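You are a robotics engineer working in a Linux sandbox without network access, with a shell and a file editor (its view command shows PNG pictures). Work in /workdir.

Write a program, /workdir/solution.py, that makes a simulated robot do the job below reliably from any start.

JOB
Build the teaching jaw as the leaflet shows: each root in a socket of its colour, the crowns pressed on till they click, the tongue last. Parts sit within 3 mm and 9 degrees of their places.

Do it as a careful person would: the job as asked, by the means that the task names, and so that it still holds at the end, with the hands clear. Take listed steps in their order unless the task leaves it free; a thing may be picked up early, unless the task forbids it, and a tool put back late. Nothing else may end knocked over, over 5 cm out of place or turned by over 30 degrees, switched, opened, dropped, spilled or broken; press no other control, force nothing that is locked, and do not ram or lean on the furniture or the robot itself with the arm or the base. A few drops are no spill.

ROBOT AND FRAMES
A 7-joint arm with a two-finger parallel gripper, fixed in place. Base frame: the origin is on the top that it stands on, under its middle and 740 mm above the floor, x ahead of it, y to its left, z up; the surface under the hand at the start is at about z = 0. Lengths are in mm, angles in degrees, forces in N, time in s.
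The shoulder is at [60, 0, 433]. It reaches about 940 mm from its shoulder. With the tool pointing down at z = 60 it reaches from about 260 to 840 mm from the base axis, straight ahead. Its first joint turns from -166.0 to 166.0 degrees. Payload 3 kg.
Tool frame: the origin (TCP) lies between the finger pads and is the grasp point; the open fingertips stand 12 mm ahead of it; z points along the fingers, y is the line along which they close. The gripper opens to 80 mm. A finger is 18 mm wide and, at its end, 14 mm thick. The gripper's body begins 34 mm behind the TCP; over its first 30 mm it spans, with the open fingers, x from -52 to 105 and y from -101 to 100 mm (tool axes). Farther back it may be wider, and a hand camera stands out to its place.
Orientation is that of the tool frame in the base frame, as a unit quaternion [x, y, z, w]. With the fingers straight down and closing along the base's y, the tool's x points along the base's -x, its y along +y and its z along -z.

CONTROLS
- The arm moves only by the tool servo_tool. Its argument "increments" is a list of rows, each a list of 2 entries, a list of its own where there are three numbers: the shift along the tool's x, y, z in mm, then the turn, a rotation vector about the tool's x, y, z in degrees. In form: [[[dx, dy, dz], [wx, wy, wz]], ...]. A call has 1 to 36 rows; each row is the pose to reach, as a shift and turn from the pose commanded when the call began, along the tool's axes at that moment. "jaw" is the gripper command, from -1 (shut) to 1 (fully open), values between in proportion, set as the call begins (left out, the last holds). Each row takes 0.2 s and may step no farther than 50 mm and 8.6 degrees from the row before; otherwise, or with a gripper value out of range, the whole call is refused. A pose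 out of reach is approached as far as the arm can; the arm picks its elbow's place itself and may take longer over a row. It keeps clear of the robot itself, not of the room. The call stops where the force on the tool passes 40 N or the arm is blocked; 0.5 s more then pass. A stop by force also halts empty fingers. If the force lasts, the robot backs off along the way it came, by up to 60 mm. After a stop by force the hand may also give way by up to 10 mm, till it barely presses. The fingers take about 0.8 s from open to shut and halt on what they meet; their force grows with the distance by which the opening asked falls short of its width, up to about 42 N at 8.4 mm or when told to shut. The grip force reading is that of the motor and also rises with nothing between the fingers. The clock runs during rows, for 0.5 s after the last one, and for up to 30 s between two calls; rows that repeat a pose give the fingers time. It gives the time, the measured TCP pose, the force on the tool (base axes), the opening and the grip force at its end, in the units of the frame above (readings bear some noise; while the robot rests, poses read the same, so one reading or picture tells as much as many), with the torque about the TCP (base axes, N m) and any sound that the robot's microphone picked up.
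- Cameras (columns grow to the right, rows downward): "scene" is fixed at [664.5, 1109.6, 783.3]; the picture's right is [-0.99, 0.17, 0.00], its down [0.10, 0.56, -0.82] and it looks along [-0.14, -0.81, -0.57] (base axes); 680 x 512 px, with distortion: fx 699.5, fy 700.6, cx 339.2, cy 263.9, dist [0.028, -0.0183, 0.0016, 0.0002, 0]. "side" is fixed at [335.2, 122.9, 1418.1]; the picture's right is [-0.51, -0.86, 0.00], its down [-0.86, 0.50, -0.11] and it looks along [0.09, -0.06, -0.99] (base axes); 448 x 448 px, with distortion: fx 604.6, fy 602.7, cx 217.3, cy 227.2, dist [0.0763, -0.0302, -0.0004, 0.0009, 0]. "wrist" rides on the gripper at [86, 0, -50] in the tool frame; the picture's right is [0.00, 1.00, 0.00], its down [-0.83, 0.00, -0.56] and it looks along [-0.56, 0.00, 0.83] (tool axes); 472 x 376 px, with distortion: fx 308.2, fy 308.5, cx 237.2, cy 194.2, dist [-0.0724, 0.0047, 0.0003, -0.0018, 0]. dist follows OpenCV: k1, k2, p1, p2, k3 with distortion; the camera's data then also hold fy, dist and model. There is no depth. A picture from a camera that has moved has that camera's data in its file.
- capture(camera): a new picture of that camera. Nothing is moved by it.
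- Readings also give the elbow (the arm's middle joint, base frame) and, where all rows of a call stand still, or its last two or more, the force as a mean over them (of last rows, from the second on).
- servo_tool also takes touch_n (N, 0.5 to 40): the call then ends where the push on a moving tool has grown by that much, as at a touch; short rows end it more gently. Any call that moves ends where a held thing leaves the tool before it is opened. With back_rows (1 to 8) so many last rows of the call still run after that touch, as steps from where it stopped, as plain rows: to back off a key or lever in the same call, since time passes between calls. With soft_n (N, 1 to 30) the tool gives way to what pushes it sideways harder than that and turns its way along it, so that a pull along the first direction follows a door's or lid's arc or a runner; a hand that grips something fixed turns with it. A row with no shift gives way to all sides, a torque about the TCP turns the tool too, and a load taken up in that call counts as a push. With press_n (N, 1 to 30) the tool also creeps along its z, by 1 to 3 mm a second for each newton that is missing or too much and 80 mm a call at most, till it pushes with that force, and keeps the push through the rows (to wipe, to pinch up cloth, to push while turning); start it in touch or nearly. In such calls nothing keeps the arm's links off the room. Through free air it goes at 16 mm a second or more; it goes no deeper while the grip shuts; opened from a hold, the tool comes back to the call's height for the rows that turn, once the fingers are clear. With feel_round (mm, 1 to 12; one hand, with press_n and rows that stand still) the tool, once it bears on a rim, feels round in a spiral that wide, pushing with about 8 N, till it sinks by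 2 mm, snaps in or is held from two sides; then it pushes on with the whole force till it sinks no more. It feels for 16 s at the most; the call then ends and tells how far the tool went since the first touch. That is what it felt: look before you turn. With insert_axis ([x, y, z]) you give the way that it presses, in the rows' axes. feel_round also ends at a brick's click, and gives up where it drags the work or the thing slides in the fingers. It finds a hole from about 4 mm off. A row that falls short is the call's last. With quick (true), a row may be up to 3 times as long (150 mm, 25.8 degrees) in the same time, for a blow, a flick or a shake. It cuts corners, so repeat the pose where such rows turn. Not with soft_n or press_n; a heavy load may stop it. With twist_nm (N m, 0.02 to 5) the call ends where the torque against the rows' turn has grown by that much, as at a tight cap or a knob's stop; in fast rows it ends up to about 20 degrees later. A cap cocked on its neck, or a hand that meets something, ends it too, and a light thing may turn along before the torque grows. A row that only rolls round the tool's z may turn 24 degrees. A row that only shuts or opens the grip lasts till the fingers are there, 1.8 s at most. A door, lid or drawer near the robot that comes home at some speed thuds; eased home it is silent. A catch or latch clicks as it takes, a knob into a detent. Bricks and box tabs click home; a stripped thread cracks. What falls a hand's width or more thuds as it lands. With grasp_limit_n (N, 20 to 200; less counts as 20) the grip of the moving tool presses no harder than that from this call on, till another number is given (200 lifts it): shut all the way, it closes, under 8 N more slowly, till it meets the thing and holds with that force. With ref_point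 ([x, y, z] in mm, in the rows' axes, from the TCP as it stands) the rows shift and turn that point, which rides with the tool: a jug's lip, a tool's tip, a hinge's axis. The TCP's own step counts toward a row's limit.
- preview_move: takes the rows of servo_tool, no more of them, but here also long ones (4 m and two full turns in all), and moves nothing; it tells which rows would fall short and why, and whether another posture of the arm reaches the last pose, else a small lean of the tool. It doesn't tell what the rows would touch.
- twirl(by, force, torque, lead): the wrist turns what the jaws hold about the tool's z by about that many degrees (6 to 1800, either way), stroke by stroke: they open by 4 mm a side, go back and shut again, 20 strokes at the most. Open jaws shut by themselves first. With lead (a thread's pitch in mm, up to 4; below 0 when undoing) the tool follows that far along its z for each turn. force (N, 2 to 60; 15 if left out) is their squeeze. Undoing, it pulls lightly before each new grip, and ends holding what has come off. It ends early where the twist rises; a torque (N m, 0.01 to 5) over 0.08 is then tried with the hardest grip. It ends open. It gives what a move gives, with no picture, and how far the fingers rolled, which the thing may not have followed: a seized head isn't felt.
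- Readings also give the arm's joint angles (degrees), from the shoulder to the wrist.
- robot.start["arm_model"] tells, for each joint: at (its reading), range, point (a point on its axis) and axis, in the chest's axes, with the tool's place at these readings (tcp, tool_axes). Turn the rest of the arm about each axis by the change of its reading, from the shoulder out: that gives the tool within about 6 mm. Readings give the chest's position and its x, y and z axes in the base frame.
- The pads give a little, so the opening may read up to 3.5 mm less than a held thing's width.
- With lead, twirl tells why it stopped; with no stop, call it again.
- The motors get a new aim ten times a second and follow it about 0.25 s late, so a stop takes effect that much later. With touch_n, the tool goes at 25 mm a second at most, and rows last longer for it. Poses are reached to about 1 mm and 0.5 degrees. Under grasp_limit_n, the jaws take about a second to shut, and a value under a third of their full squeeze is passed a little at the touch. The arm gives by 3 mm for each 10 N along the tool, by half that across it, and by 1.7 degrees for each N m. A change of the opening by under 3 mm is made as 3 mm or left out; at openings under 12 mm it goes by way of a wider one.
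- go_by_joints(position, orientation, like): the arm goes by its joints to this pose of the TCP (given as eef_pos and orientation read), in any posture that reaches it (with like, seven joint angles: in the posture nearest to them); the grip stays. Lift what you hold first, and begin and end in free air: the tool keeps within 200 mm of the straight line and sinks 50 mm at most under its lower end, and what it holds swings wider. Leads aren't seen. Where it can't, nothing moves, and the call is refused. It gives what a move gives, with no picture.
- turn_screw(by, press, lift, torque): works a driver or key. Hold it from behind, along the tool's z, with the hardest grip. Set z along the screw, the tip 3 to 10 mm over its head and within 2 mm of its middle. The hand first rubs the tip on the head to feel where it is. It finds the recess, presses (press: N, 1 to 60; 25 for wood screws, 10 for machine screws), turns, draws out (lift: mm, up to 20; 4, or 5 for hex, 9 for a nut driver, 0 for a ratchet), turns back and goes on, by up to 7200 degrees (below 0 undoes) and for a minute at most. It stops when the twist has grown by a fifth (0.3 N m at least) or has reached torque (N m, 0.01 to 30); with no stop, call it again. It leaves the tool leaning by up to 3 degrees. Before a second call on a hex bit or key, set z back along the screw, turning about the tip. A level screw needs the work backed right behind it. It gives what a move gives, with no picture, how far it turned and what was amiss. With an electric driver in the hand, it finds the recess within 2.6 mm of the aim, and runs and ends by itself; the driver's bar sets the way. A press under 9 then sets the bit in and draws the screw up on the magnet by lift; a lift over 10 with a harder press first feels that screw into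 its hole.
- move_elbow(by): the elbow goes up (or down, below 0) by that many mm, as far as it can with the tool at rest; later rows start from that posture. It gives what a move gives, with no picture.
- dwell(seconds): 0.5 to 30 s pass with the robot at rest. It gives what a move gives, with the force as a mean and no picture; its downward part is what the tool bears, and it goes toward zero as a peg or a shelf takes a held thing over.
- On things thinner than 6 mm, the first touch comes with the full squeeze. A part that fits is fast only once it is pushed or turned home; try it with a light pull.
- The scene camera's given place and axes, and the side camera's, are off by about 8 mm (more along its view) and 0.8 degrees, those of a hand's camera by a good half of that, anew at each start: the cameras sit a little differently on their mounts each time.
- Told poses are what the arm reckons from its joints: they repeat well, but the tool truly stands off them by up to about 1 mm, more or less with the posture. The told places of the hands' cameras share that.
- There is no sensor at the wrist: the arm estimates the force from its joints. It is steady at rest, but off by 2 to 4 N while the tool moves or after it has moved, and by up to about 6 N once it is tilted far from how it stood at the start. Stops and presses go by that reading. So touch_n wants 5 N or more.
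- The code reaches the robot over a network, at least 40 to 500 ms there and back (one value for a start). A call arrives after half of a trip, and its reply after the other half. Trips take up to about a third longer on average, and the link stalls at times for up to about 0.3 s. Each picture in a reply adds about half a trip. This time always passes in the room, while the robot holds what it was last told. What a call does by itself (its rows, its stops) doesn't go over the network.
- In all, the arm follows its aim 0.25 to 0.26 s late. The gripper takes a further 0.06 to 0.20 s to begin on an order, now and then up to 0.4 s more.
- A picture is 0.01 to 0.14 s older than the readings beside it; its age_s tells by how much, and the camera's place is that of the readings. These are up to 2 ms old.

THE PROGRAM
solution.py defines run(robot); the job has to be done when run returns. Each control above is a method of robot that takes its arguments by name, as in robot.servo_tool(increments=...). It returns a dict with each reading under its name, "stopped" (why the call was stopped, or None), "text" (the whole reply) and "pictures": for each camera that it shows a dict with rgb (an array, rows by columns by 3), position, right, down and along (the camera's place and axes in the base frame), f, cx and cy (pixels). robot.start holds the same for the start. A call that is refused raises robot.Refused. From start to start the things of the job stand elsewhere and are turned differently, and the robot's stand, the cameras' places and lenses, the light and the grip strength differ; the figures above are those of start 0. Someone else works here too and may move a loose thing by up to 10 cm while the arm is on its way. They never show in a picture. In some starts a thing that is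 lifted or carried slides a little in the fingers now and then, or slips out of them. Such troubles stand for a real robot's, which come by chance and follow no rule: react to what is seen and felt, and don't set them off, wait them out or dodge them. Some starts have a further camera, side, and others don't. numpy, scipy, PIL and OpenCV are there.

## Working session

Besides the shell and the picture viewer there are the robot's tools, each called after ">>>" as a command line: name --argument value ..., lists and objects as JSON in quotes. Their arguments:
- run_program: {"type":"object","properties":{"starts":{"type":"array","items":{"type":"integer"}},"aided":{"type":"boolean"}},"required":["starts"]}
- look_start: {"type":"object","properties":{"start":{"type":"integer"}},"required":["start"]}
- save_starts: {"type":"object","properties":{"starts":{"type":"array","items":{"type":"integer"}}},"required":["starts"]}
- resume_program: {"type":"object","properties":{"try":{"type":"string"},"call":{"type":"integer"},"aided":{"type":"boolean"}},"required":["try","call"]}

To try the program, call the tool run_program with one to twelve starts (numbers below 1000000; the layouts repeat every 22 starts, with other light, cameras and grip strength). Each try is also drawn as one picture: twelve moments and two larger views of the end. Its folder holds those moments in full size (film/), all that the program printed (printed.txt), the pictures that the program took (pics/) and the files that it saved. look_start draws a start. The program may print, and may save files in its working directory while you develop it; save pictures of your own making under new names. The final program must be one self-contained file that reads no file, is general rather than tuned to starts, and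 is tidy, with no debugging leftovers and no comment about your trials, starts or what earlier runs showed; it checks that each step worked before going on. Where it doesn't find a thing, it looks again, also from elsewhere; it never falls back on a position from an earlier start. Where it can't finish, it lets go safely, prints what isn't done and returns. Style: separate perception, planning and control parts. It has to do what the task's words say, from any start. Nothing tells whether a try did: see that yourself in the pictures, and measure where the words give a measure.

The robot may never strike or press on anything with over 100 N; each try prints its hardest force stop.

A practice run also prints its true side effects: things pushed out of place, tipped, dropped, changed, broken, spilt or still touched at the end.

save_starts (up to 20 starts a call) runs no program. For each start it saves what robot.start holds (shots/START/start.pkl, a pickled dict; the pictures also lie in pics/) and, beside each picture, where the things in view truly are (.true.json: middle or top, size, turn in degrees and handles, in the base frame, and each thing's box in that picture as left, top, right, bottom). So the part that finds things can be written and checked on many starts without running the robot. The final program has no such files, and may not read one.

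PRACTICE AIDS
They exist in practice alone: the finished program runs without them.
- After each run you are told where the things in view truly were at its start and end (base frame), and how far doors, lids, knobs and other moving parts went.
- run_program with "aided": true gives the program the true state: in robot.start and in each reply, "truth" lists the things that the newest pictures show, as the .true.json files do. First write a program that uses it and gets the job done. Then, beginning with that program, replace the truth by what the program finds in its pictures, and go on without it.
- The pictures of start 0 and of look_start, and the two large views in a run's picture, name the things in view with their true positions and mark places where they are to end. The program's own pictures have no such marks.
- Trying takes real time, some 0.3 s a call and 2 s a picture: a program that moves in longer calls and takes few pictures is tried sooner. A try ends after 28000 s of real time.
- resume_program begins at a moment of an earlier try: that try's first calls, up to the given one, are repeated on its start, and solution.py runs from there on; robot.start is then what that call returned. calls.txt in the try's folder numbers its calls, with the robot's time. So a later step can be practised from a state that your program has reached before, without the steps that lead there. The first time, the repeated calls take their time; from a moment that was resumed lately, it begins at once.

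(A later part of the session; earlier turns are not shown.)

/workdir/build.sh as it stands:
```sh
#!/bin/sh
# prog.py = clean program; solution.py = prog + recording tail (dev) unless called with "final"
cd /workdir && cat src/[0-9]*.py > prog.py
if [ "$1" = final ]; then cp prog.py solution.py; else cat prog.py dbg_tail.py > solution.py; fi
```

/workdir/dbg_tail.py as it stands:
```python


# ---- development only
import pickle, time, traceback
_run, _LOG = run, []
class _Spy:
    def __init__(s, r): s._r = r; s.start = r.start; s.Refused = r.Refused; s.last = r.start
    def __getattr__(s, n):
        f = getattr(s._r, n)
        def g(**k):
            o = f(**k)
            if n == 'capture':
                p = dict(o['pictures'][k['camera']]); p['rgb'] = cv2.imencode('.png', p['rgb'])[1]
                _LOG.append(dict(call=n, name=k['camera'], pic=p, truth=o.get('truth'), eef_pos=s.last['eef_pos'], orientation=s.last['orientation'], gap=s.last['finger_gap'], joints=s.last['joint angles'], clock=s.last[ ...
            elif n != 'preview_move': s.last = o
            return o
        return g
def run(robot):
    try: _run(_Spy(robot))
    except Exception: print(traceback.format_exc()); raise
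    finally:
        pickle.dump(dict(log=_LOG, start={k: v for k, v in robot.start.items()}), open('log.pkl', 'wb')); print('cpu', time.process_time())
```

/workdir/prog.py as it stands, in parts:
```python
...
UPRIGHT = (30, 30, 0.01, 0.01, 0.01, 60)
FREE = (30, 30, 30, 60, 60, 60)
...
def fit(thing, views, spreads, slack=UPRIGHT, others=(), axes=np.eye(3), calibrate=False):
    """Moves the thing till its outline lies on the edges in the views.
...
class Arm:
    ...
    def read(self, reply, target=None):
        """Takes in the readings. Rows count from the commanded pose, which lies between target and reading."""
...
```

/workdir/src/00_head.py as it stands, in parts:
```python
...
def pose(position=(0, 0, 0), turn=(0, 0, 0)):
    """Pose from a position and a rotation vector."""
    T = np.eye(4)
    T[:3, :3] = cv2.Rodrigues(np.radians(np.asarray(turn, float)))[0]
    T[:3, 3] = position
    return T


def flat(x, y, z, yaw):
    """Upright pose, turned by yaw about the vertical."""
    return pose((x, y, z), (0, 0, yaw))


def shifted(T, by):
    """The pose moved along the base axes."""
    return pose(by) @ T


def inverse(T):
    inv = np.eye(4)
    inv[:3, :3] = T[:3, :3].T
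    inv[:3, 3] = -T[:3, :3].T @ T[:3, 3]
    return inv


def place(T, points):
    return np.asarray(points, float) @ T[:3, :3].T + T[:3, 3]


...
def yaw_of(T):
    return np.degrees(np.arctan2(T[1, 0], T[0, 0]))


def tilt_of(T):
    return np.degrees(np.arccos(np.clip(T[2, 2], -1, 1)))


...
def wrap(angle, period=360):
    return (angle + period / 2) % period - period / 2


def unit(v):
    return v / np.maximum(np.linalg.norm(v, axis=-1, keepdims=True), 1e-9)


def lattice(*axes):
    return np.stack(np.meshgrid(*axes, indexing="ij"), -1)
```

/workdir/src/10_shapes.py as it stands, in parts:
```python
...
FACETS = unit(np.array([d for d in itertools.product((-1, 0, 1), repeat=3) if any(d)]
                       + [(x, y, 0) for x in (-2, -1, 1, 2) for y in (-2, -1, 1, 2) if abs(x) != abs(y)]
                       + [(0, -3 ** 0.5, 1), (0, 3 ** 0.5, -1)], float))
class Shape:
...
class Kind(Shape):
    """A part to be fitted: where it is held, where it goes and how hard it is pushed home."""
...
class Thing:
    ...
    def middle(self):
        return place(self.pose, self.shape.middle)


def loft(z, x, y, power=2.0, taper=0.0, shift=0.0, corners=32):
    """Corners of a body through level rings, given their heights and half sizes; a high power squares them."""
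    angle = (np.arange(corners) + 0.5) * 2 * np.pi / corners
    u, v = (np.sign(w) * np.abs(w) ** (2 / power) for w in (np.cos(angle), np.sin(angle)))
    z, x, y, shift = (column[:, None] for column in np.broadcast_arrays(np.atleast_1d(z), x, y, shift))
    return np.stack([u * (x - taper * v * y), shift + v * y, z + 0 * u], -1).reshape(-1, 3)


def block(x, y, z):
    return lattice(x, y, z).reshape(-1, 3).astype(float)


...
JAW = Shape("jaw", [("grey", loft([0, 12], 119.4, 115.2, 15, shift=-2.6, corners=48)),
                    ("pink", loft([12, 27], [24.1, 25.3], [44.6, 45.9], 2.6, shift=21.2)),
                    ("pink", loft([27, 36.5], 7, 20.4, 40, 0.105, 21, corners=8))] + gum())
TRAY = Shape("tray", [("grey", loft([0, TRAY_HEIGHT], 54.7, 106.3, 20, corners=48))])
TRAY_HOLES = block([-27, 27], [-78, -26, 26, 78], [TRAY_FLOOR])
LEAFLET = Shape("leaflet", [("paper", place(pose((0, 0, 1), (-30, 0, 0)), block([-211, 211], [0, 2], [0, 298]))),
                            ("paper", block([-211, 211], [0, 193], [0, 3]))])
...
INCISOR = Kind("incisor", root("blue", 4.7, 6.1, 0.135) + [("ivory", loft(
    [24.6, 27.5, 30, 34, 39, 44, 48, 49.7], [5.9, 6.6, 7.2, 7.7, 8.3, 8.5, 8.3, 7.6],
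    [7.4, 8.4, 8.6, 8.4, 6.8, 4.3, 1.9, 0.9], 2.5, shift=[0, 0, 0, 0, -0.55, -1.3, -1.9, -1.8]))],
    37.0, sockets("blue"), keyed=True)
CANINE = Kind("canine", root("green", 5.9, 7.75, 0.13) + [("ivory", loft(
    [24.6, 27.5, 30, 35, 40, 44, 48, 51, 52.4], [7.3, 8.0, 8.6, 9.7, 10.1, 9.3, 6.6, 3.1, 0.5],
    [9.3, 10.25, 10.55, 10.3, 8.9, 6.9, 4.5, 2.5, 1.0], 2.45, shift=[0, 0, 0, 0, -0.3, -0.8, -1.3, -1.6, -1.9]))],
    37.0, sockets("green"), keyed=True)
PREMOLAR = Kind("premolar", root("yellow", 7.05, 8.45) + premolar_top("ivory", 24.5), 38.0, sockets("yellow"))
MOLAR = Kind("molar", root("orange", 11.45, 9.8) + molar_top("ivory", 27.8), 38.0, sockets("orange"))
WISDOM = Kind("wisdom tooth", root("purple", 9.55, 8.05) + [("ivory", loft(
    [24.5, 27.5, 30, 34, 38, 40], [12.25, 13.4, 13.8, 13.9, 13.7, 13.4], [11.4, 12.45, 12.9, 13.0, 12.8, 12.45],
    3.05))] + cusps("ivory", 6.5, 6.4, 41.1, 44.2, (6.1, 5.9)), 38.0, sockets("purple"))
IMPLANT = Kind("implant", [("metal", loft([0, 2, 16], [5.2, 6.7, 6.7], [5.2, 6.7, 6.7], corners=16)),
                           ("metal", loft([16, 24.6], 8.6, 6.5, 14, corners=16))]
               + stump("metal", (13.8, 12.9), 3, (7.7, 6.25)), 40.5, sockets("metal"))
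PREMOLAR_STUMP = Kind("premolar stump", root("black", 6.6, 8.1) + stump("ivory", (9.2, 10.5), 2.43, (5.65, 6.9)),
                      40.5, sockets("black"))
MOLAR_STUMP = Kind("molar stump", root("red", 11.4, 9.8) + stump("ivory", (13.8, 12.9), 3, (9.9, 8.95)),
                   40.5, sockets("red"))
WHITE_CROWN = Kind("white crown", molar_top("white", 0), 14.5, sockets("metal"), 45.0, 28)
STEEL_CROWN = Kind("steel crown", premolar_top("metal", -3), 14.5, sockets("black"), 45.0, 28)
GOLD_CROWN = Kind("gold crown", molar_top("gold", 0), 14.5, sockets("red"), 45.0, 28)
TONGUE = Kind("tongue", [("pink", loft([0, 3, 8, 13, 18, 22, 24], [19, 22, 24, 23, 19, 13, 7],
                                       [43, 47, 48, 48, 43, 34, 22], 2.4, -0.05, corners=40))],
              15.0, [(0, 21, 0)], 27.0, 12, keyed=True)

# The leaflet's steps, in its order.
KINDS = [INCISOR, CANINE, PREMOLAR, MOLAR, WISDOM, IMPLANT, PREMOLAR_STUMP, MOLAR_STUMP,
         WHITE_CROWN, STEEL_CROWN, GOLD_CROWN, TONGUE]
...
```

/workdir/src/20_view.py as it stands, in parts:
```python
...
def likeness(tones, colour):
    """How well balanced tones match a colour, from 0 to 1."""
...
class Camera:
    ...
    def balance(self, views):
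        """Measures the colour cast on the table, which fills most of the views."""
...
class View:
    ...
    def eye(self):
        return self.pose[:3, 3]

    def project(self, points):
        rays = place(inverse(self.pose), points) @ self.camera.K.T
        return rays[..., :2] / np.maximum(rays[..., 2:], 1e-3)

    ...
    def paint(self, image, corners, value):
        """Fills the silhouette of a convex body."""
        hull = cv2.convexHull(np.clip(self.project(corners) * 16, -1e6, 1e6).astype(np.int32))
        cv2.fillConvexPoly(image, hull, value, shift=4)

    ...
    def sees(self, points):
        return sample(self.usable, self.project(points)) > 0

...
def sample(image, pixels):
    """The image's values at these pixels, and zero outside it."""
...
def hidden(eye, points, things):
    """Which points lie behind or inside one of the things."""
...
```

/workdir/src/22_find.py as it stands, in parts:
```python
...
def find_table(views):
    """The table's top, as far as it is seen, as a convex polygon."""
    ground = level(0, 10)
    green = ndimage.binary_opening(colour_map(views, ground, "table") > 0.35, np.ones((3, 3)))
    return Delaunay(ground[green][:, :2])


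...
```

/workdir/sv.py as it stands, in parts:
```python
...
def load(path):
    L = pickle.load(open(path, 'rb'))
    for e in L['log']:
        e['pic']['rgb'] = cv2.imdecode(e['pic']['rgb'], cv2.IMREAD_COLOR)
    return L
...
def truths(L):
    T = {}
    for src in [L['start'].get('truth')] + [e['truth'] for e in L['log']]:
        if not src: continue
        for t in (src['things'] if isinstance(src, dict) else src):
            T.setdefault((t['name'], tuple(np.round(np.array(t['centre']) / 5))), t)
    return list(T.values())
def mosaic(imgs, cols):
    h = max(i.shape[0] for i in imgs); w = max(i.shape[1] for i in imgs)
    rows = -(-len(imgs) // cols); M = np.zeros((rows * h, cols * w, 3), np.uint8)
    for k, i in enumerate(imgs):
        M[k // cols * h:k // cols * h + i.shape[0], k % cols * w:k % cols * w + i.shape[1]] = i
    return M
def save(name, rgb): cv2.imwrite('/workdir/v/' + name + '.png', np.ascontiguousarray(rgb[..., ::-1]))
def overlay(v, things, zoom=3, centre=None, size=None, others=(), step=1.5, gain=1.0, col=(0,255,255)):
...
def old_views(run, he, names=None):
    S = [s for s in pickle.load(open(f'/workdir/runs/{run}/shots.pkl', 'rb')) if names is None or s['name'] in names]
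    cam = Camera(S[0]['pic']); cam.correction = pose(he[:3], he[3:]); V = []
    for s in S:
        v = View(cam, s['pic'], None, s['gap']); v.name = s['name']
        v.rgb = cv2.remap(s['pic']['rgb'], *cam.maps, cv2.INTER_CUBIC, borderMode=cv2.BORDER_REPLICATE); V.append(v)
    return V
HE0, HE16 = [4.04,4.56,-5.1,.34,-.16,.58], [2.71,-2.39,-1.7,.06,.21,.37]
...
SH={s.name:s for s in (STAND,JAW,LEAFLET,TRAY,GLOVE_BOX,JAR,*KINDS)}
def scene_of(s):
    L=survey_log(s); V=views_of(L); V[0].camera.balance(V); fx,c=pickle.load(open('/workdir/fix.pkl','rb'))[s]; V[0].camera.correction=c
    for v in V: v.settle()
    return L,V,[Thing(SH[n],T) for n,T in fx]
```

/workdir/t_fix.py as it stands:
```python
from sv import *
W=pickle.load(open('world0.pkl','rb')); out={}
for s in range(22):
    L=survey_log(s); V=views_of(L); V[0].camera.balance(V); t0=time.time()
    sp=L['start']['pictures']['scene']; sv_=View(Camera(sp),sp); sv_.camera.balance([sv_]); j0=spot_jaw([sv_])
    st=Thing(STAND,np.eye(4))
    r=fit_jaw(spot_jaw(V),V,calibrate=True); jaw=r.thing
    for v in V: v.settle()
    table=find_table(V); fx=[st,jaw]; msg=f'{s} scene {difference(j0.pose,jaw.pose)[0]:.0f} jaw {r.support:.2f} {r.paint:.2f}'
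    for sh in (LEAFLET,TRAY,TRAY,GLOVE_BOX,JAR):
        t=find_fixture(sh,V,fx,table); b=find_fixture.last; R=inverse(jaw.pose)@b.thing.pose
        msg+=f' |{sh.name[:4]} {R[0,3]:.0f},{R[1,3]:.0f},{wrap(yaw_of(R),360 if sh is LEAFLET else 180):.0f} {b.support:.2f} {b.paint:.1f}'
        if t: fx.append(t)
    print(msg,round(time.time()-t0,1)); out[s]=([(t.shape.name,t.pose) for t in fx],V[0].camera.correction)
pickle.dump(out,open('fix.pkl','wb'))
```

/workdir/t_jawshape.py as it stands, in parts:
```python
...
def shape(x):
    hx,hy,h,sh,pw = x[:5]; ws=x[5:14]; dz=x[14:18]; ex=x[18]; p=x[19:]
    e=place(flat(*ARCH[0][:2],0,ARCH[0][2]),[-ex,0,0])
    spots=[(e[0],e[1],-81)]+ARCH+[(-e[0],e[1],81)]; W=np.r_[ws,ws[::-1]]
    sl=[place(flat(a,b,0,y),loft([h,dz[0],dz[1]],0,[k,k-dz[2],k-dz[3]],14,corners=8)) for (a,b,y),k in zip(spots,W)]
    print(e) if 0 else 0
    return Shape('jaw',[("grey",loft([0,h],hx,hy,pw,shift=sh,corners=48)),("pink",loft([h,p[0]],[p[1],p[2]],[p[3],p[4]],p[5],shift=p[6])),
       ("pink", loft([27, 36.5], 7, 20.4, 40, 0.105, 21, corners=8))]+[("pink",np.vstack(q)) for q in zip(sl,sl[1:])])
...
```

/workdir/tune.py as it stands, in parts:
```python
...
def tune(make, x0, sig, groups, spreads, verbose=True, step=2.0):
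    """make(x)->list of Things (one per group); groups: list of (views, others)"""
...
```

```bash
cd /workdir
cat > src/23_parts.py <<'EOF'

# ======================================================================================
# Perception: finding the loose parts
# ======================================================================================

PART_COLOURS = sorted({colour for kind in KINDS for colour in kind.colours})
# The parts' colours that tell against a backdrop; against any other they tell nothing.
TELLING = {"table": set(PART_COLOURS) - {"black"},
           "grey": set(PART_COLOURS) - {"black", "metal", "white"},
           "pink": {"ivory"}}
CELL = 4


def cues(view, known):
    """For each pixel: how much it looks like a loose part, and how high the known thing behind it reaches."""
    tones = view.raw - view.camera.cast
    like = {colour: likeness(tones, colour) for colour in {*PART_COLOURS, *TELLING}}
    backdrops = [*TELLING, None]
    backdrop, height = np.zeros(view.usable.shape, np.uint8), np.zeros(view.usable.shape, np.float32)
    for thing in known:
        for colour, piece in zip(thing.shape.colours, thing.shape.pieces):
            corners = place(thing.pose, piece)
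            mask = np.zeros_like(backdrop)
            view.paint(mask, corners, backdrops.index(colour if colour in TELLING else None))
            backdrop = np.maximum(backdrop, mask)
            height = np.maximum(height, (mask > 0) * np.float32(corners[:, 2].max()))
    backdrop = cv2.dilate(backdrop, np.ones((3, 3)))
    odd = np.zeros_like(height)
    for number, (colour, telling) in enumerate(TELLING.items()):
        here = np.max([like[its] for its in telling], 0) * (1 - like[colour]) * (1 - like["table"])
        odd[backdrop == number] = here[backdrop == number]
    height[like["table"] > 0.6] = 0
    return np.dstack([odd * view.usable, np.where(view.usable, height, 1e4)])


class Evidence:
    """Cells above the table, with how well the views agree that a loose part fills them."""

    def __init__(self, views, known, table, low, high):
        self.views, self.maps = views, [cues(view, known) for view in views]
        self.cells = lattice(*(np.arange(a, b, CELL, dtype=float) for a, b in zip(low, high)), np.arange(2, 68, CELL))
        inside = table.find_simplex(self.cells[:, :, 0, :2]) >= 0
        self.filled = np.zeros(self.cells.shape[:3])
        coarse = self.agreement(self.cells[::2, ::2, ::2])
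        likely = ndimage.maximum_filter(coarse, 3).repeat(2, 0).repeat(2, 1).repeat(2, 2) > 0.3
        likely = likely[tuple(map(slice, self.filled.shape))] & inside[..., None]
        self.filled[likely] = self.agreement(self.cells[likely])
        for thing in known:
            self.explain(thing, 1)

    def weights(self, points):
        """Yields each view with the points' pixels, how odd these look and how much they say."""
        for view, image in zip(self.views, self.maps):
            pixels = view.project(points)
            odd, height = np.moveaxis(sample(image, pixels), -1, 0)
            yield view, pixels, odd, np.where(points[..., 2] > height, sample(view.usable, pixels), odd)

    def agreement(self, points):
        votes = total = 0
        for _, _, odd, weight in self.weights(points):
            votes, total = votes + odd * weight, total + weight * (2 - odd)
        return votes / (total + 1)

    def colours(self, points):
        """For each of the parts' colours, how often it shows at the points."""
        votes, total = np.zeros((len(PART_COLOURS), len(points))), 0.5
        for view, pixels, _, weight in self.weights(points):
            tones = view.tones(pixels)
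            votes += [weight * likeness(tones, colour) for colour in PART_COLOURS]
            total = total + weight
        return dict(zip(PART_COLOURS, votes / total))

    def explain(self, thing, margin):
        filled = self.filled > 0.1
        self.filled[filled] *= depth(self.cells[filled], thing) > margin

    def blobs(self):
        """The cells of each lump, the strongest first."""
        labels, count = ndimage.label(self.filled > 0.3, np.ones((3, 3, 3)))
        lumps = [(self.cells[box][labels[box] == k + 1], self.filled[box][labels[box] == k + 1])
                 for k, box in enumerate(ndimage.find_objects(labels))]
        return sorted([lump for lump in lumps if len(lump[0]) > 5], key=lambda lump: -lump[1].max())


def depth(points, thing):
    """How far outside the thing the points lie, below zero inside."""
    along = place(inverse(thing.pose), points) @ FACETS.T
    return np.min([(along - bounds).max(-1) for bounds in thing.shape.bounds], 0)


@functools.cache
def stuffing(kind):
    """Points that fill a kind's shape, by colour."""
    points = (kind.middle + block(*[np.arange(-half + 1, half, kind.radius / 7) for half in kind.half]))
    inside = np.array([(points @ FACETS.T < bounds).all(1) for bounds in kind.bounds])
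    return {colour: points[inside[np.array(kind.colours) == colour].any(0)] for colour in set(kind.colours)}


def resting_height(spot, known):
    """Where a part's foot stands at this spot: in a tray's hole, on a tray or the jaw's plate, or on the table."""
    for thing in known:
        if thing.shape is TRAY:
            holes = place(thing.pose, TRAY_HOLES)
            misses = np.linalg.norm((holes - spot)[:, :2], axis=1)
            if misses.min() < 9:
                return holes[misses.argmin()]
        if thing.shape in (TRAY, JAW) and depth(np.r_[spot[:2], 5], thing) < 0:
            return np.r_[spot[:2], thing.shape.pieces[0][:, 2].max()]
    return np.r_[spot[:2], 0]


TUMBLES = [flat(0, 0, 0, heading) @ pose(turn=(0, tilt, 0)) @ flat(0, 0, 0, roll)
           for tilt, count in ((25, 6), (55, 10), (88, 16), (180, 1))
           for heading in np.arange(count) * 360 / count for roll in range(0, 360, 90)]


def guesses(cells, weights, evidence, known, kinds):
    """Likely kinds and poses for a lump: (upright ones, tumbled ones)."""
    low = cells.min(0) - 3 * CELL
    box = lattice(*(np.arange(a, b, CELL) for a, b in zip(low, cells.max(0) + 3.5 * CELL)))
    colours = {colour: share.reshape(box.shape[:3]) for colour, share in evidence.colours(box.reshape(-1, 3)).items()}
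    near = cells[np.linalg.norm(cells - cells[weights.argmax()], axis=1) < 55]
    centre = near.mean(0)

    def rate(kind, poses):
        shares = []
        for colour, points in stuffing(kind).items():
            at = (points @ poses[:, :3, :3].transpose(0, 2, 1) + poses[:, None, :3, 3] - low) / CELL
            shares.append(ndimage.map_coordinates(colours[colour], np.moveaxis(at, -1, 0), order=1).mean(1))
        return np.prod(shares, 0) ** (1 / len(shares))

    upright, tumbled = [], []
    for kind in kinds:
        spots = [resting_height(centre + shift, known) for shift in block([-8, -4, 0, 4, 8], [-8, -4, 0, 4, 8], [0])]
        yaws = np.arange(0, 360 if kind.keyed else 180, 45)
        poses = np.array([flat(*spot, yaw) for yaw in yaws for spot in spots])
        rates = rate(kind, poses).reshape(len(yaws), -1)
        upright += [(rates.max(), Thing(kind, poses[k * len(spots) + row.argmax()])) for k, row in enumerate(rates)]
        poses = np.array([shifted(turn @ pose(-kind.middle), centre) for turn in TUMBLES])
        poses[:, 2, 3] -= np.minimum(0, (kind.corners @ poses[:, 2, :3].T + poses[:, 2, 3]).min(0))
        for step in (8, 4, 2):
            shifts = np.vstack([np.zeros(3), step * np.eye(3), -step * np.eye(3)])
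            tries = np.repeat(poses[:, None], len(shifts), 1)
            tries[..., :3, 3] += shifts
            rates = rate(kind, tries.reshape(-1, 4, 4)).reshape(len(poses), -1)
            best = np.argsort(-rates.max(1))[:step * 4]
            poses, rates = tries[best, rates[best].argmax(1)], rates[best].max(1)
        tumbled += [(value, Thing(kind, T)) for value, T in zip(rates, poses)]
    top = max(value for value, _ in upright + tumbled)
    return [[thing for value, thing in group if value > max(0.45 * top, 0.05)] for group in (upright, tumbled)]


def rests(thing, known):
    """Whether the thing touches the table or a known thing, without sinking in."""
    corners = place(thing.pose, thing.shape.corners)
    return -3 < min([corners[:, 2].min()] + [depth(corners, other).min().clip(0) for other in known]) < 3


def identify(cells, weights, evidence, known, kinds):
    """The part that explains a lump best, or None."""
    def merit(found):
        covered = np.average(depth(cells, found.thing) < CELL, weights=weights)
        return found.score * (0.25 + covered) * found.count / (found.count + 20)

    centre = np.average(cells, 0, weights)
    views = [view for view in evidence.views if view.sees(centre) and not hidden(view.eye, centre[None], known)[0]]
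    views = sorted(views, key=lambda view: np.linalg.norm(view.eye - centre))[:7]
    near = [thing for thing in known if np.linalg.norm(thing.middle - centre) < thing.shape.radius + 200]
    results = []
    for things, slack, handicap in zip(guesses(cells, weights, evidence, known, kinds), (UPRIGHT, FREE), (1, 0.85)):
        rough = sorted((fit(thing, views, [3, 2], slack, near) for thing in things), key=merit)[-4:]
        fine = [fit(found.thing, views, [2, 1.5, 1, 1], slack, near) for found in rough]
        results += [(handicap * merit(found), found) for found in fine if rests(found.thing, near)]
    identify.last = results
    return max(results, key=lambda result: result[0])[1] if results else None


def find_parts(views, known, table, low, high, kinds=KINDS):
    """The loose parts within a rectangle of the table, as fits."""
    evidence = Evidence(views, known, table, low, high)
    parts = []
    for _ in range(3):
        count = len(parts)
        for cells, weights in evidence.blobs():
            found = identify(cells, weights, evidence, known + [part.thing for part in parts], kinds)
            if found and found.score > 0.12:
                found.last = identify.last
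                parts.append(found)
                evidence.explain(found.thing, 9)
            else:
                evidence.filled[tuple(np.round((cells - evidence.cells[0, 0, 0]) / CELL).astype(int).T)] = 0
        if len(parts) == count:
            break
    return parts

EOF
./build.sh
cat > t_parts.py <<'EOF'
from sv import *
import collections
K={'model '+k.name:k for k in KINDS}
for s in map(int,sys.argv[1:]):
    L,V,fx=scene_of(s); t0=time.time(); table=find_table(V); J=fx[1].pose
    c=place(J,block([-520,520],[-350,350],[0]))
    P=find_parts(V,fx,table,c.min(0)[:2],c.max(0)[:2]); dt=time.time()-t0
    T=[t for t in truths(L) if t['name'] in K]; used=set(); bad=[]; errs=[]
    for p in P:
        d=[np.linalg.norm(p.thing.middle-t['centre']) for t in T]; k=int(np.argmin(d)); t=T[k]; kind=p.thing.shape
        info=f'{kind.name}@{p.thing.middle.round()} tilt{tilt_of(p.thing.pose):.0f} sup{p.support:.2f} p{p.paint:.2f} n{p.count}'
        if d[k]<15:
            used.add(k); e=wrap(yaw_of(p.thing.pose)-t['yaw'],360 if kind.keyed else 180)
            if K[t['name']] is not kind or d[k]>3.5 or abs(tilt_of(p.thing.pose)-t['tilt'])>8 or abs(e)>12: bad.append(f'  BAD {info} true {t["name"]} d{d[k]:.1f} yawerr{e:.0f} tilt{t["tilt"]}')
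            errs.append((d[k],abs(e),p.score))
        elif kind not in (WISDOM,TONGUE,WHITE_CROWN,STEEL_CROWN,GOLD_CROWN) or tilt_of(p.thing.pose)>5 or p.score<.2 or sum(q.thing.shape is kind for q in P)>len(kind.seats): bad.append('  EXTRA '+info)
    bad+=[f'  MISS {t["name"]} {t["centre"]} tilt{t["tilt"]}' for k,t in enumerate(T) if k not in used]
    cnt=collections.Counter(p.thing.shape for p in P)
    print(s,f'{dt:.0f}s',len(P),'med',np.median(errs,0),'minscore',round(min(e[2] for e in errs),2),{k.name:cnt[k] for k in KINDS if cnt[k]!=len(k.seats)}); [print(b) for b in bad]; sys.stdout.flush()
    pickle.dump([(p.thing.shape.name,p.thing.pose,p.support,p.paint) for p in P],open(f'v/parts{s}.pkl','wb'))
EOF
OMP_NUM_THREADS=1 python3 t_parts.py 0 5
```

```text
0 65s 34 med [2.84 0.79 0.37] minscore 0.18 {'incisor': 3, 'premolar': 5, 'molar': 3, 'wisdom tooth': 3, 'implant': 6, 'white crown': 3, 'steel crown': 3, 'tongue': 3}
  EXTRA white crown@[671. 309.   9.] tilt0 sup0.38 p0.76 n315
  BAD premolar@[769. 141.  21.] tilt1 sup0.56 p0.78 n377 true model premolar d3.8 yawerr1 tilt0
  EXTRA wisdom tooth@[768.  59.  22.] tilt0 sup0.48 p0.73 n397
  EXTRA tongue@[ 156. -163.   12.] tilt0 sup0.27 p0.76 n398
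  BAD molar@[586. 136.  23.] tilt5 sup0.34 p0.52 n329 true model molar d5.9 yawerr-1 tilt0
  EXTRA white crown@[  1. -97.   9.] tilt0 sup0.24 p0.95 n94
  EXTRA implant@[ 126. -112.   58.] tilt61 sup0.26 p0.49 n58
  EXTRA implant@[ -11. -334.   15.] tilt103 sup0.21 p0.61 n33
  EXTRA implant@[ 80. 104.  19.] tilt97 sup0.46 p0.53 n16
  EXTRA implant@[  30. -374.   15.] tilt85 sup0.32 p0.59 n25
  EXTRA steel crown@[ 114. -117.   71.] tilt51 sup0.44 p0.64 n12
  EXTRA steel crown@[ 237. -121.   10.] tilt92 sup0.51 p0.58 n17
  EXTRA steel crown@[  47. -400.   15.] tilt68 sup0.29 p0.61 n26
  EXTRA tongue@[ 148. -169.   12.] tilt0 sup0.33 p0.59 n146
  EXTRA white crown@[ 12. -97.   9.] tilt0 sup0.27 p0.95 n52
  BAD premolar@[279. 221.  24.] tilt0 sup0.34 p0.69 n147 true model premolar d3.0 yawerr-57 tilt0
  BAD molar@[ 395. -151.   23.] tilt0 sup0.33 p0.74 n151 true model molar d3.6 yawerr67 tilt0
  EXTRA wisdom tooth@[769.  58.  22.] tilt0 sup0.53 p0.61 n94
  EXTRA implant@[   6. -107.   19.] tilt0 sup0.18 p0.95 n73
  EXTRA tongue@[ 156. -163.   12.] tilt0 sup0.47 p0.56 n70
  BAD premolar@[279. 223.  24.] tilt0 sup0.35 p0.83 n64 true model premolar d1.4 yawerr12 tilt0
  MISS model incisor [257.0, -112.0, 29.0] tilt0
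5 74s 29 med [1.15 1.11 0.33] minscore 0.12 {'incisor': 6, 'premolar': 6, 'wisdom tooth': 3, 'implant': 2, 'steel crown': 2, 'tongue': 2}
  EXTRA tongue@[ 201. -130.   12.] tilt0 sup0.21 p0.81 n572
  EXTRA wisdom tooth@[373. 183.  22.] tilt0 sup0.45 p0.73 n404
  EXTRA tongue@[ 221. -126.   27.] tilt80 sup0.21 p0.59 n454
  BAD implant@[ 279. -182.   19.] tilt0 sup0.50 p0.25 n21 true model molar d6.5 yawerr-69 tilt0
  BAD steel crown@[848. 164.  25.] tilt57 sup0.28 p0.69 n151 true model implant d5.5 yawerr12 tilt0
  EXTRA steel crown@[811. 274.  13.] tilt37 sup0.30 p0.72 n111
```

```bash
cd /workdir && cat > t_tongue.py <<'EOF'
from tune import *
V=old_views('009_start16',HE16); V[0].camera.balance(V); V=[v for v in V if v.name=='tongue']
zs=np.array([0,2,6,11,16,20,24,27])
def shape(x):
    a=x[5:13]; b=x[13:21]; sh=x[21:29]; z=zs*x[29]/27
    return Shape('tongue',[('pink',loft(z,a,b,x[3],x[4],sh,corners=40))])
mk=lambda x:[Thing(shape(x),flat(x[0],x[1],0,x[2]))]
best=max((fit(Thing(TONGUE,flat(332,-86,0,y)),V,[6,4,2,1]) for y in (77,-103)),key=lambda r:r.support); T=best.thing.pose; print(T[:2,3],yaw_of(T),best.support)
x0=np.r_[T[0,3],T[1,3],yaw_of(T),2.4,-.05,[19,21,23.5,24,22,19,13,6],[43,45,48,48,46,42,33,20],np.zeros(8),25]
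sig=np.r_[2,2,3,.4,.1,[2]*8,[4]*8,[4]*8,3]
for it in range(2):
    x=tune(mk,x0,sig,[(V,())],[3,2,1.5,1,.7,.5]); x0=x
print(x[:5],x[5:13],x[13:21],x[21:29],x[29],sep='\n')
t=mk(x)[0]
save('a',mosaic([overlay(v,[t],2,t.middle,220,step=3) for v in V[:9]],3))
EOF
OMP_NUM_THREADS=1 python3 t_tongue.py
```

```text
[323.01 -83.42] -99.39661701181768 0.2173372351560156
3 1604 med 0.557 sup 0.742
2 1697 med 0.459 sup 0.72
1.5 1698 med 0.438 sup 0.691
1 1699 med 0.418 sup 0.628
0.7 1701 med 0.411 sup 0.555
0.5 1701 med 0.407 sup 0.471
3 1701 med 0.438 sup 0.759
2 1701 med 0.404 sup 0.737
1.5 1702 med 0.27 sup 0.738
1 1701 med 0.248 sup 0.712
0.7 1701 med 0.245 sup 0.67
0.5 1701 med 0.243 sup 0.604
[ 323.94  -82.54 -102.53    2.49    0.07]
[22.55 24.51 24.96 24.76 23.61 21.08 13.77  6.  ]
[46.77 49.65 48.52 49.79 47.96 44.18 34.53 20.  ]
[1.07 1.14 0.45 1.21 0.96 1.33 0.78 0.  ]
25.961718756416396
```

View /workdir/v/a.png

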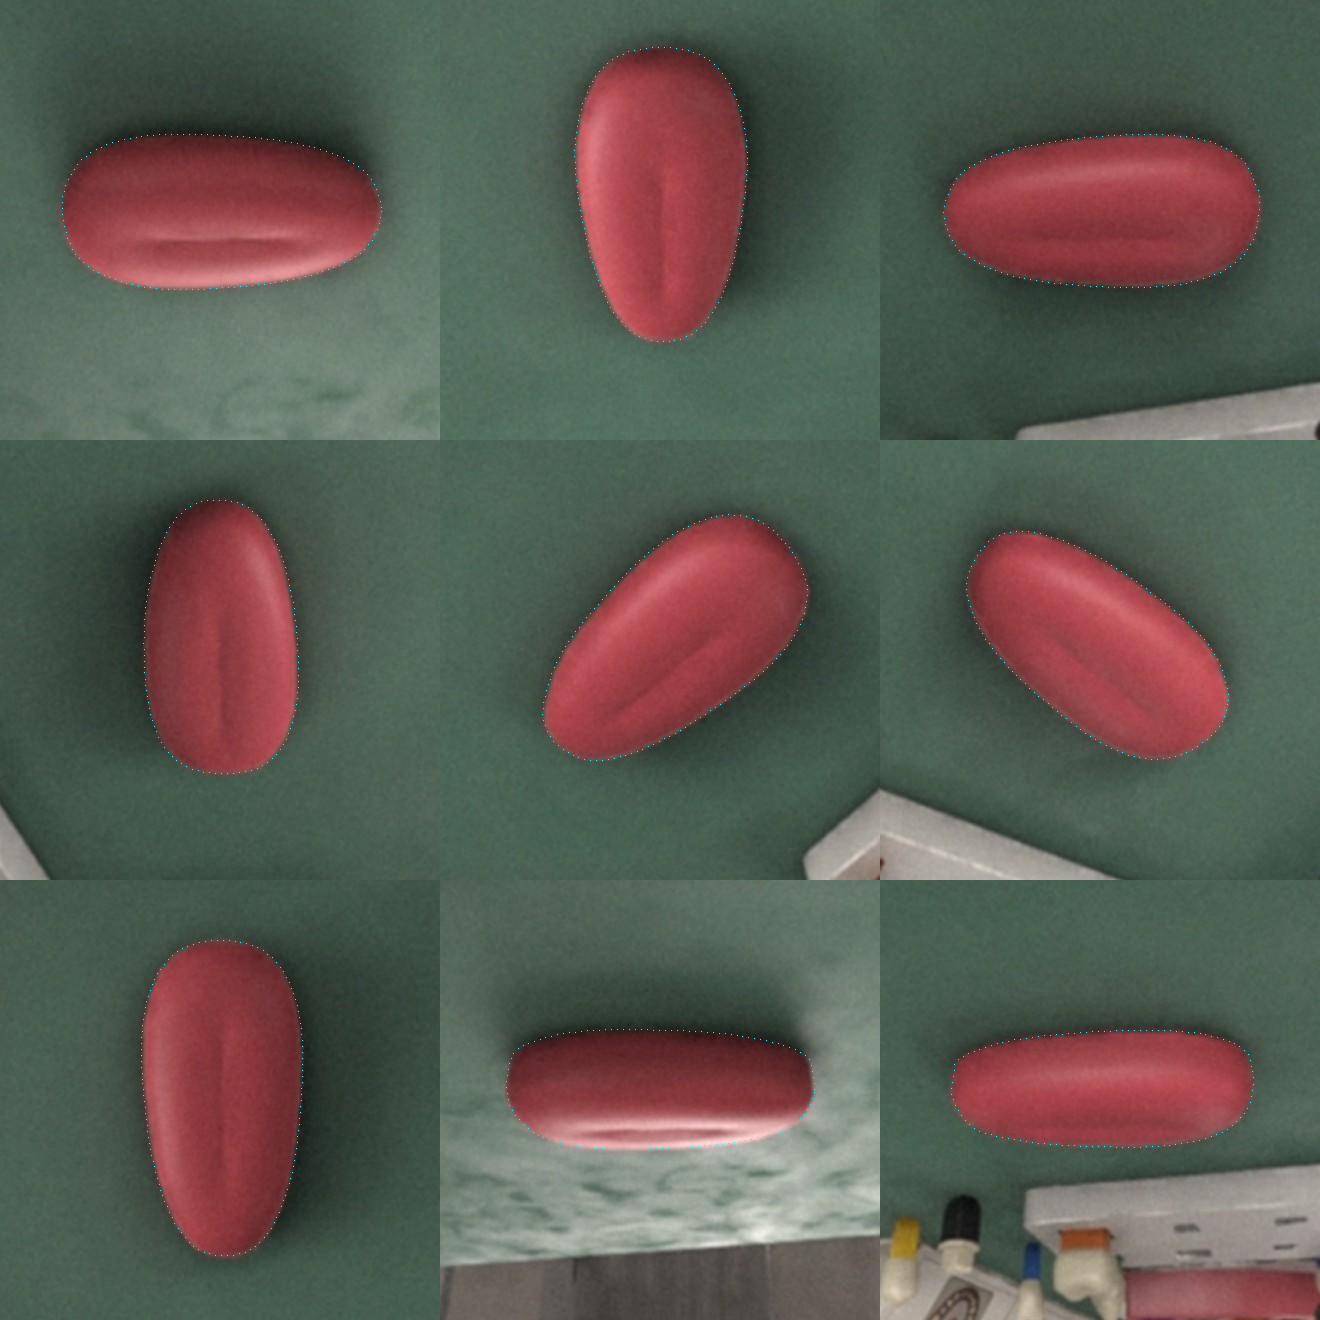

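```bash
cd /workdir && cat > t_tongue.py <<'EOF'
from tune import *
V=old_views('009_start16',HE16); V[0].camera.balance(V); V=[v for v in V if v.name=='tongue']
zs=np.array([0,2,10,15,19,22.5,25])
def shape(x): return Shape('tongue',[('pink',loft(zs*x[19]/25,x[5:12],x[12:19],x[3],x[4],corners=40))])
mk=lambda x:[Thing(shape(x),flat(x[0],x[1],0,x[2]))]
x0=np.r_[324.9,-82.7,77.5,2.5,-.075,[22.6,24.6,24.7,23.6,21,14.5,6],[47,49.6,49.7,48,44.2,35,20],25]
x=tune(mk,x0,np.r_[2,2,3,.4,.1,[1]*7,[1.5]*7,1],[(V,())],[2,1.5,1,.7,.5,.5],verbose=False); print(x[:5],x[5:12],x[12:19],x[19],sep='\n')
# leaflet rectified
best=None; ims=[]
for s in (5,11,2):
    L,V,fx=scene_of(s); lf=[t for t in fx if t.shape is LEAFLET][0]
    G=place(lf.pose@pose((0,0,1),(-30,0,0)),lattice(np.arange(-211,211,.35),[0],np.arange(110,0,-.35))[:,0].transpose(1,0,2))
    n=(lf.pose@pose(turn=(-30,0,0)))[:3,1]; c=G[150,1000]
    v=max(V,key=lambda v:v.sees(G[::20,400::20]).mean()*(-unit(v.eye-c)@n)/np.linalg.norm(v.eye-c))
    ims.append(sample(v.rgb,v.project(G)))
save('a',mosaic(ims,1))
EOF
OMP_NUM_THREADS=1 python3 t_tongue.py; cat crops.py | head -30; cat shape_molar.json shape_steel.json shape_implant.json | head -c 2500
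```

```text
[325.05 -82.79  77.46   2.48  -0.07]
[22.6  24.58 24.83 23.72 21.12 14.55  6.  ]
[47.07 49.67 49.85 48.02 44.36 35.14 20.  ]
25.261341664732047
from tl import *
import sys
P0=dict([('pstump',(234,135,20)),('premolar',(279,224,25)),('wisdom',(308,270,23)),('gold',(410,414,10)),('canine',(476,341,27)),('mstump',(555,426,20)),('implant',(590,306,20)),('white',(665,326,10)),('steel',(753,374,10)),('molar',(588,139,28)),('incisor',(314,-40,25))])
if __name__=='__main__':
  S=pickle.load(open('runs/006_start0/shots.pkl','rb'))
  rows=[]
  for n,p in P0.items():
    r=[]
    for s in S:
        if s['name']!=n: continue
        c=Cam(s['pic']); uv=c.proj(p)
        im=cv2.getRectSubPix(c.rgb,(120,140),tuple(map(float,uv)))[::-1,::-1,::-1]
        r.append(cv2.resize(im,None,fx=2,fy=2,interpolation=cv2.INTER_CUBIC))
    r+= [r[0]*0]*(8-len(r)); rows.append(np.hstack(r))
  cv2.imwrite('v/a.png',np.vstack(rows[:5])); cv2.imwrite('v/b.png',np.vstack(rows[5:]))
{"P": {"root": [11.58, 9.75], "lead": [-11.96, -8.88, 12.86], "neck": [24.99], "top": [43.36], "_z": [25.0, 27.5, 30.0, 35.0, 40.0, 43.0], "a": [12.31, 14.74, 15.34, 15.75, 15.51, 15.03], "b": [11.45, 13.82, 14.37, 14.75, 14.53, 14.13], "n": [3.1], "cusp": [7.53, 6.91, 44.3, 47.79, 6.82, 6.92], "cuspd": [-0.08]}, "poses": [[587.6394741652995, 139.0703526607537, 4.0, 223.27338129591303]]}{"P": {"top": [15.76], "_z": [0, 3, 8, 13, 16], "a": [9.09, 6.58, 9.44, 9.72, 9.85], "b": [10.52, 6.0, 11.82, 10.5, 11.12], "n": [2.5], "cusp": [0.0, 6.57, 16.59, 20.01, 7.27, 5.66]}, "poses": [[760.4867982953929, 361.0031677155187, 0.0, 127.40436176816539]]}{"P": {"root": [8.4, 6.36], "screw": [6.69, 5.24, 16.94], "collar": [26.86, 27.03, 13.84, 12.86, 2.96], "peg": [7.73, 6.25, 38.16, 0.92]}, "poses": [[589.798447398864, 306.18149138286543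, 0.0, 26.315442234644294]]}
```

View /workdir/v/a.png

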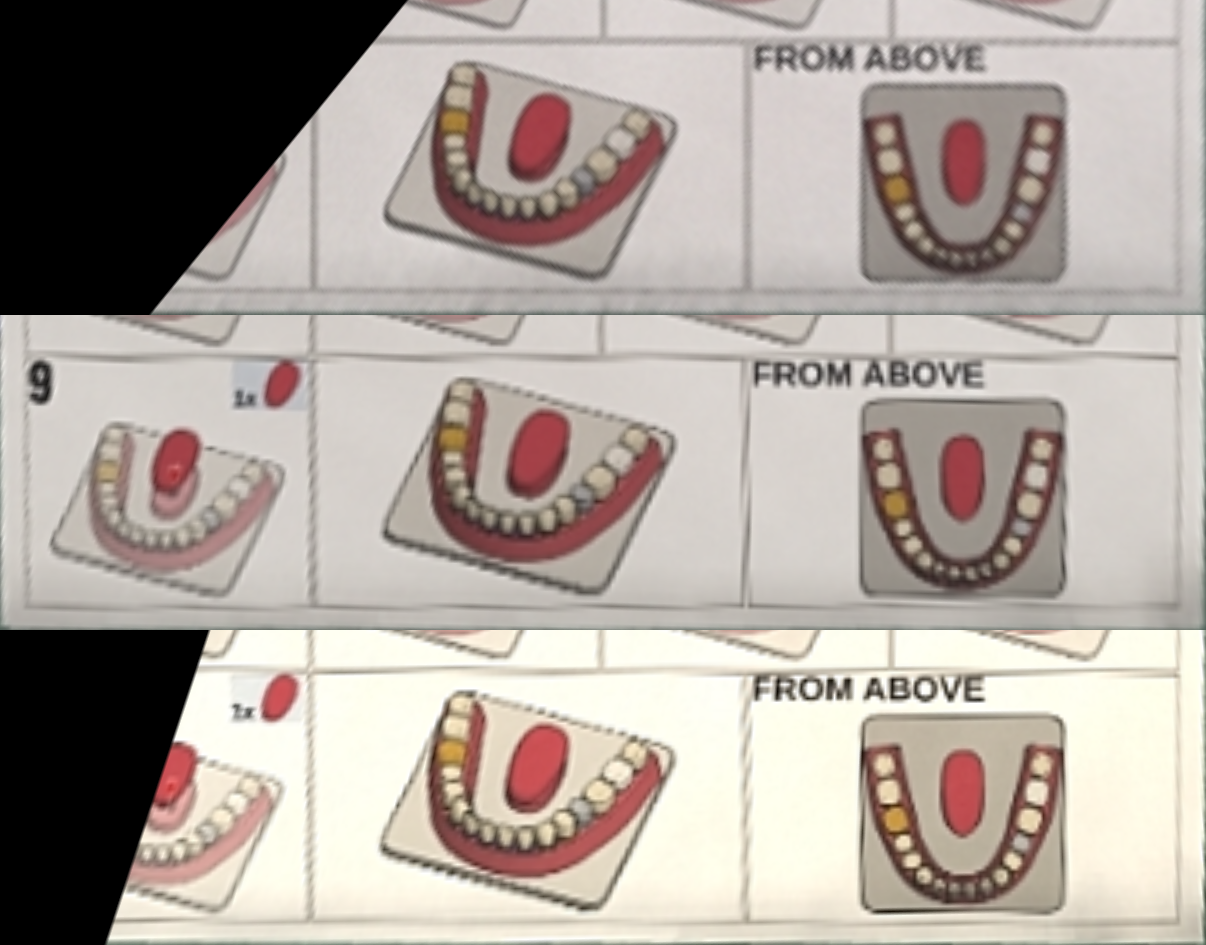

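```bash
cd /workdir && python3 - <<'EOF'
p='/workdir/src/10_shapes.py'; s=open(p).read()
a=s.index('TONGUE = Kind'); b=s.index("# The leaflet's steps")
s=s[:a]+'''TONGUE = Kind("tongue", [("pink", loft([0, 2, 10, 15.2, 19.2, 22.7, 25.3], [22.6, 24.6, 24.8, 23.7, 21.1, 14.5, 6],
                                       [47.1, 49.7, 49.8, 48, 44.4, 35.1, 20], 2.48, -0.072, corners=40))],
              15.0, [(0, 21.2, 0)], 27.0, 12, keyed=True)

'''+s[b:]
open(p,'w').write(s)
EOF
./build.sh; cat > t_shapes.py <<'EOF'
from tune import *
A=old_views('006_start0',HE0); A[0].camera.balance(A)
P0=dict(pstump=(PREMOLAR_STUMP,234,135,0,-180),premolar=(PREMOLAR,279,224,0,128),wisdom=(WISDOM,308,270,0,-69),gold=(GOLD_CROWN,410,414,0,None),canine=(CANINE,476,341,0,-19),mstump=(MOLAR_STUMP,555,426,0,6),implant=(IMPLANT,590,306,0,26),white=(WHITE_CROWN,671,310,0,None),steel=(STEEL_CROWN,760.5,361,0,127),molar=(MOLAR,587.6,139,4,43),incisor=(INCISOR,314,-40,0,94))
fx=[Thing(SH[n],T) for n,T in pickle.load(open('fix.pkl','rb'))[0][0]]
R={}
for n,(k,x,y,z,yaw) in P0.items():
    V=[v for v in A if v.name==n]
    r=max((fit(Thing(k,flat(x,y,z,w)),V,[5,3,2,1,.6,.5],others=fx) for w in ([yaw] if yaw is not None else (0,45,90,135))),key=lambda r:r.score); R[n]=(r.thing,V)
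    if __name__=='__main__': print(n,len(V),r.thing.pose[:3,3],round(yaw_of(r.thing.pose),1),round(r.support,2),round(r.paint,2))
if __name__=='__main__':
    ims=[]
    for n in sys.argv[1:]:
        t,V=R[n]; ims+=[overlay(v,[t],2.4,t.middle,110,others=fx,step=2,gain=1.3)[::-1,::-1] for v in (V*2)[:7]]
    save('a',mosaic(ims,7))
EOF
OMP_NUM_THREADS=1 python3 t_shapes.py molar steel implant white gold pstump
```

```text
pstump 8 [235.02 134.24   0.  ] -179.8 0.59 0.74
premolar 8 [279.25 223.31  -0.  ] 127.6 0.63 0.88
wisdom 8 [308.63 269.81  -0.  ] -69.1 0.63 0.81
gold 8 [415.14 410.27   0.  ] 102.8 0.14 0.39
canine 8 [476.11 340.91  -0.  ] -19.7 0.64 0.87
mstump 8 [555.24 425.86  -0.  ] 5.3 0.64 0.85
implant 8 [589.76 306.17  -0.  ] 25.9 0.47 0.88
white 8 [671.76 309.71  -0.  ] 73.7 0.65 0.72
steel 6 [759.69 360.15  -0.  ] 128.2 0.22 0.33
molar 6 [587.39 138.52   4.  ] 43.3 0.36 0.56
incisor 8 [313.83 -40.21   0.  ] 93.8 0.61 0.65
```

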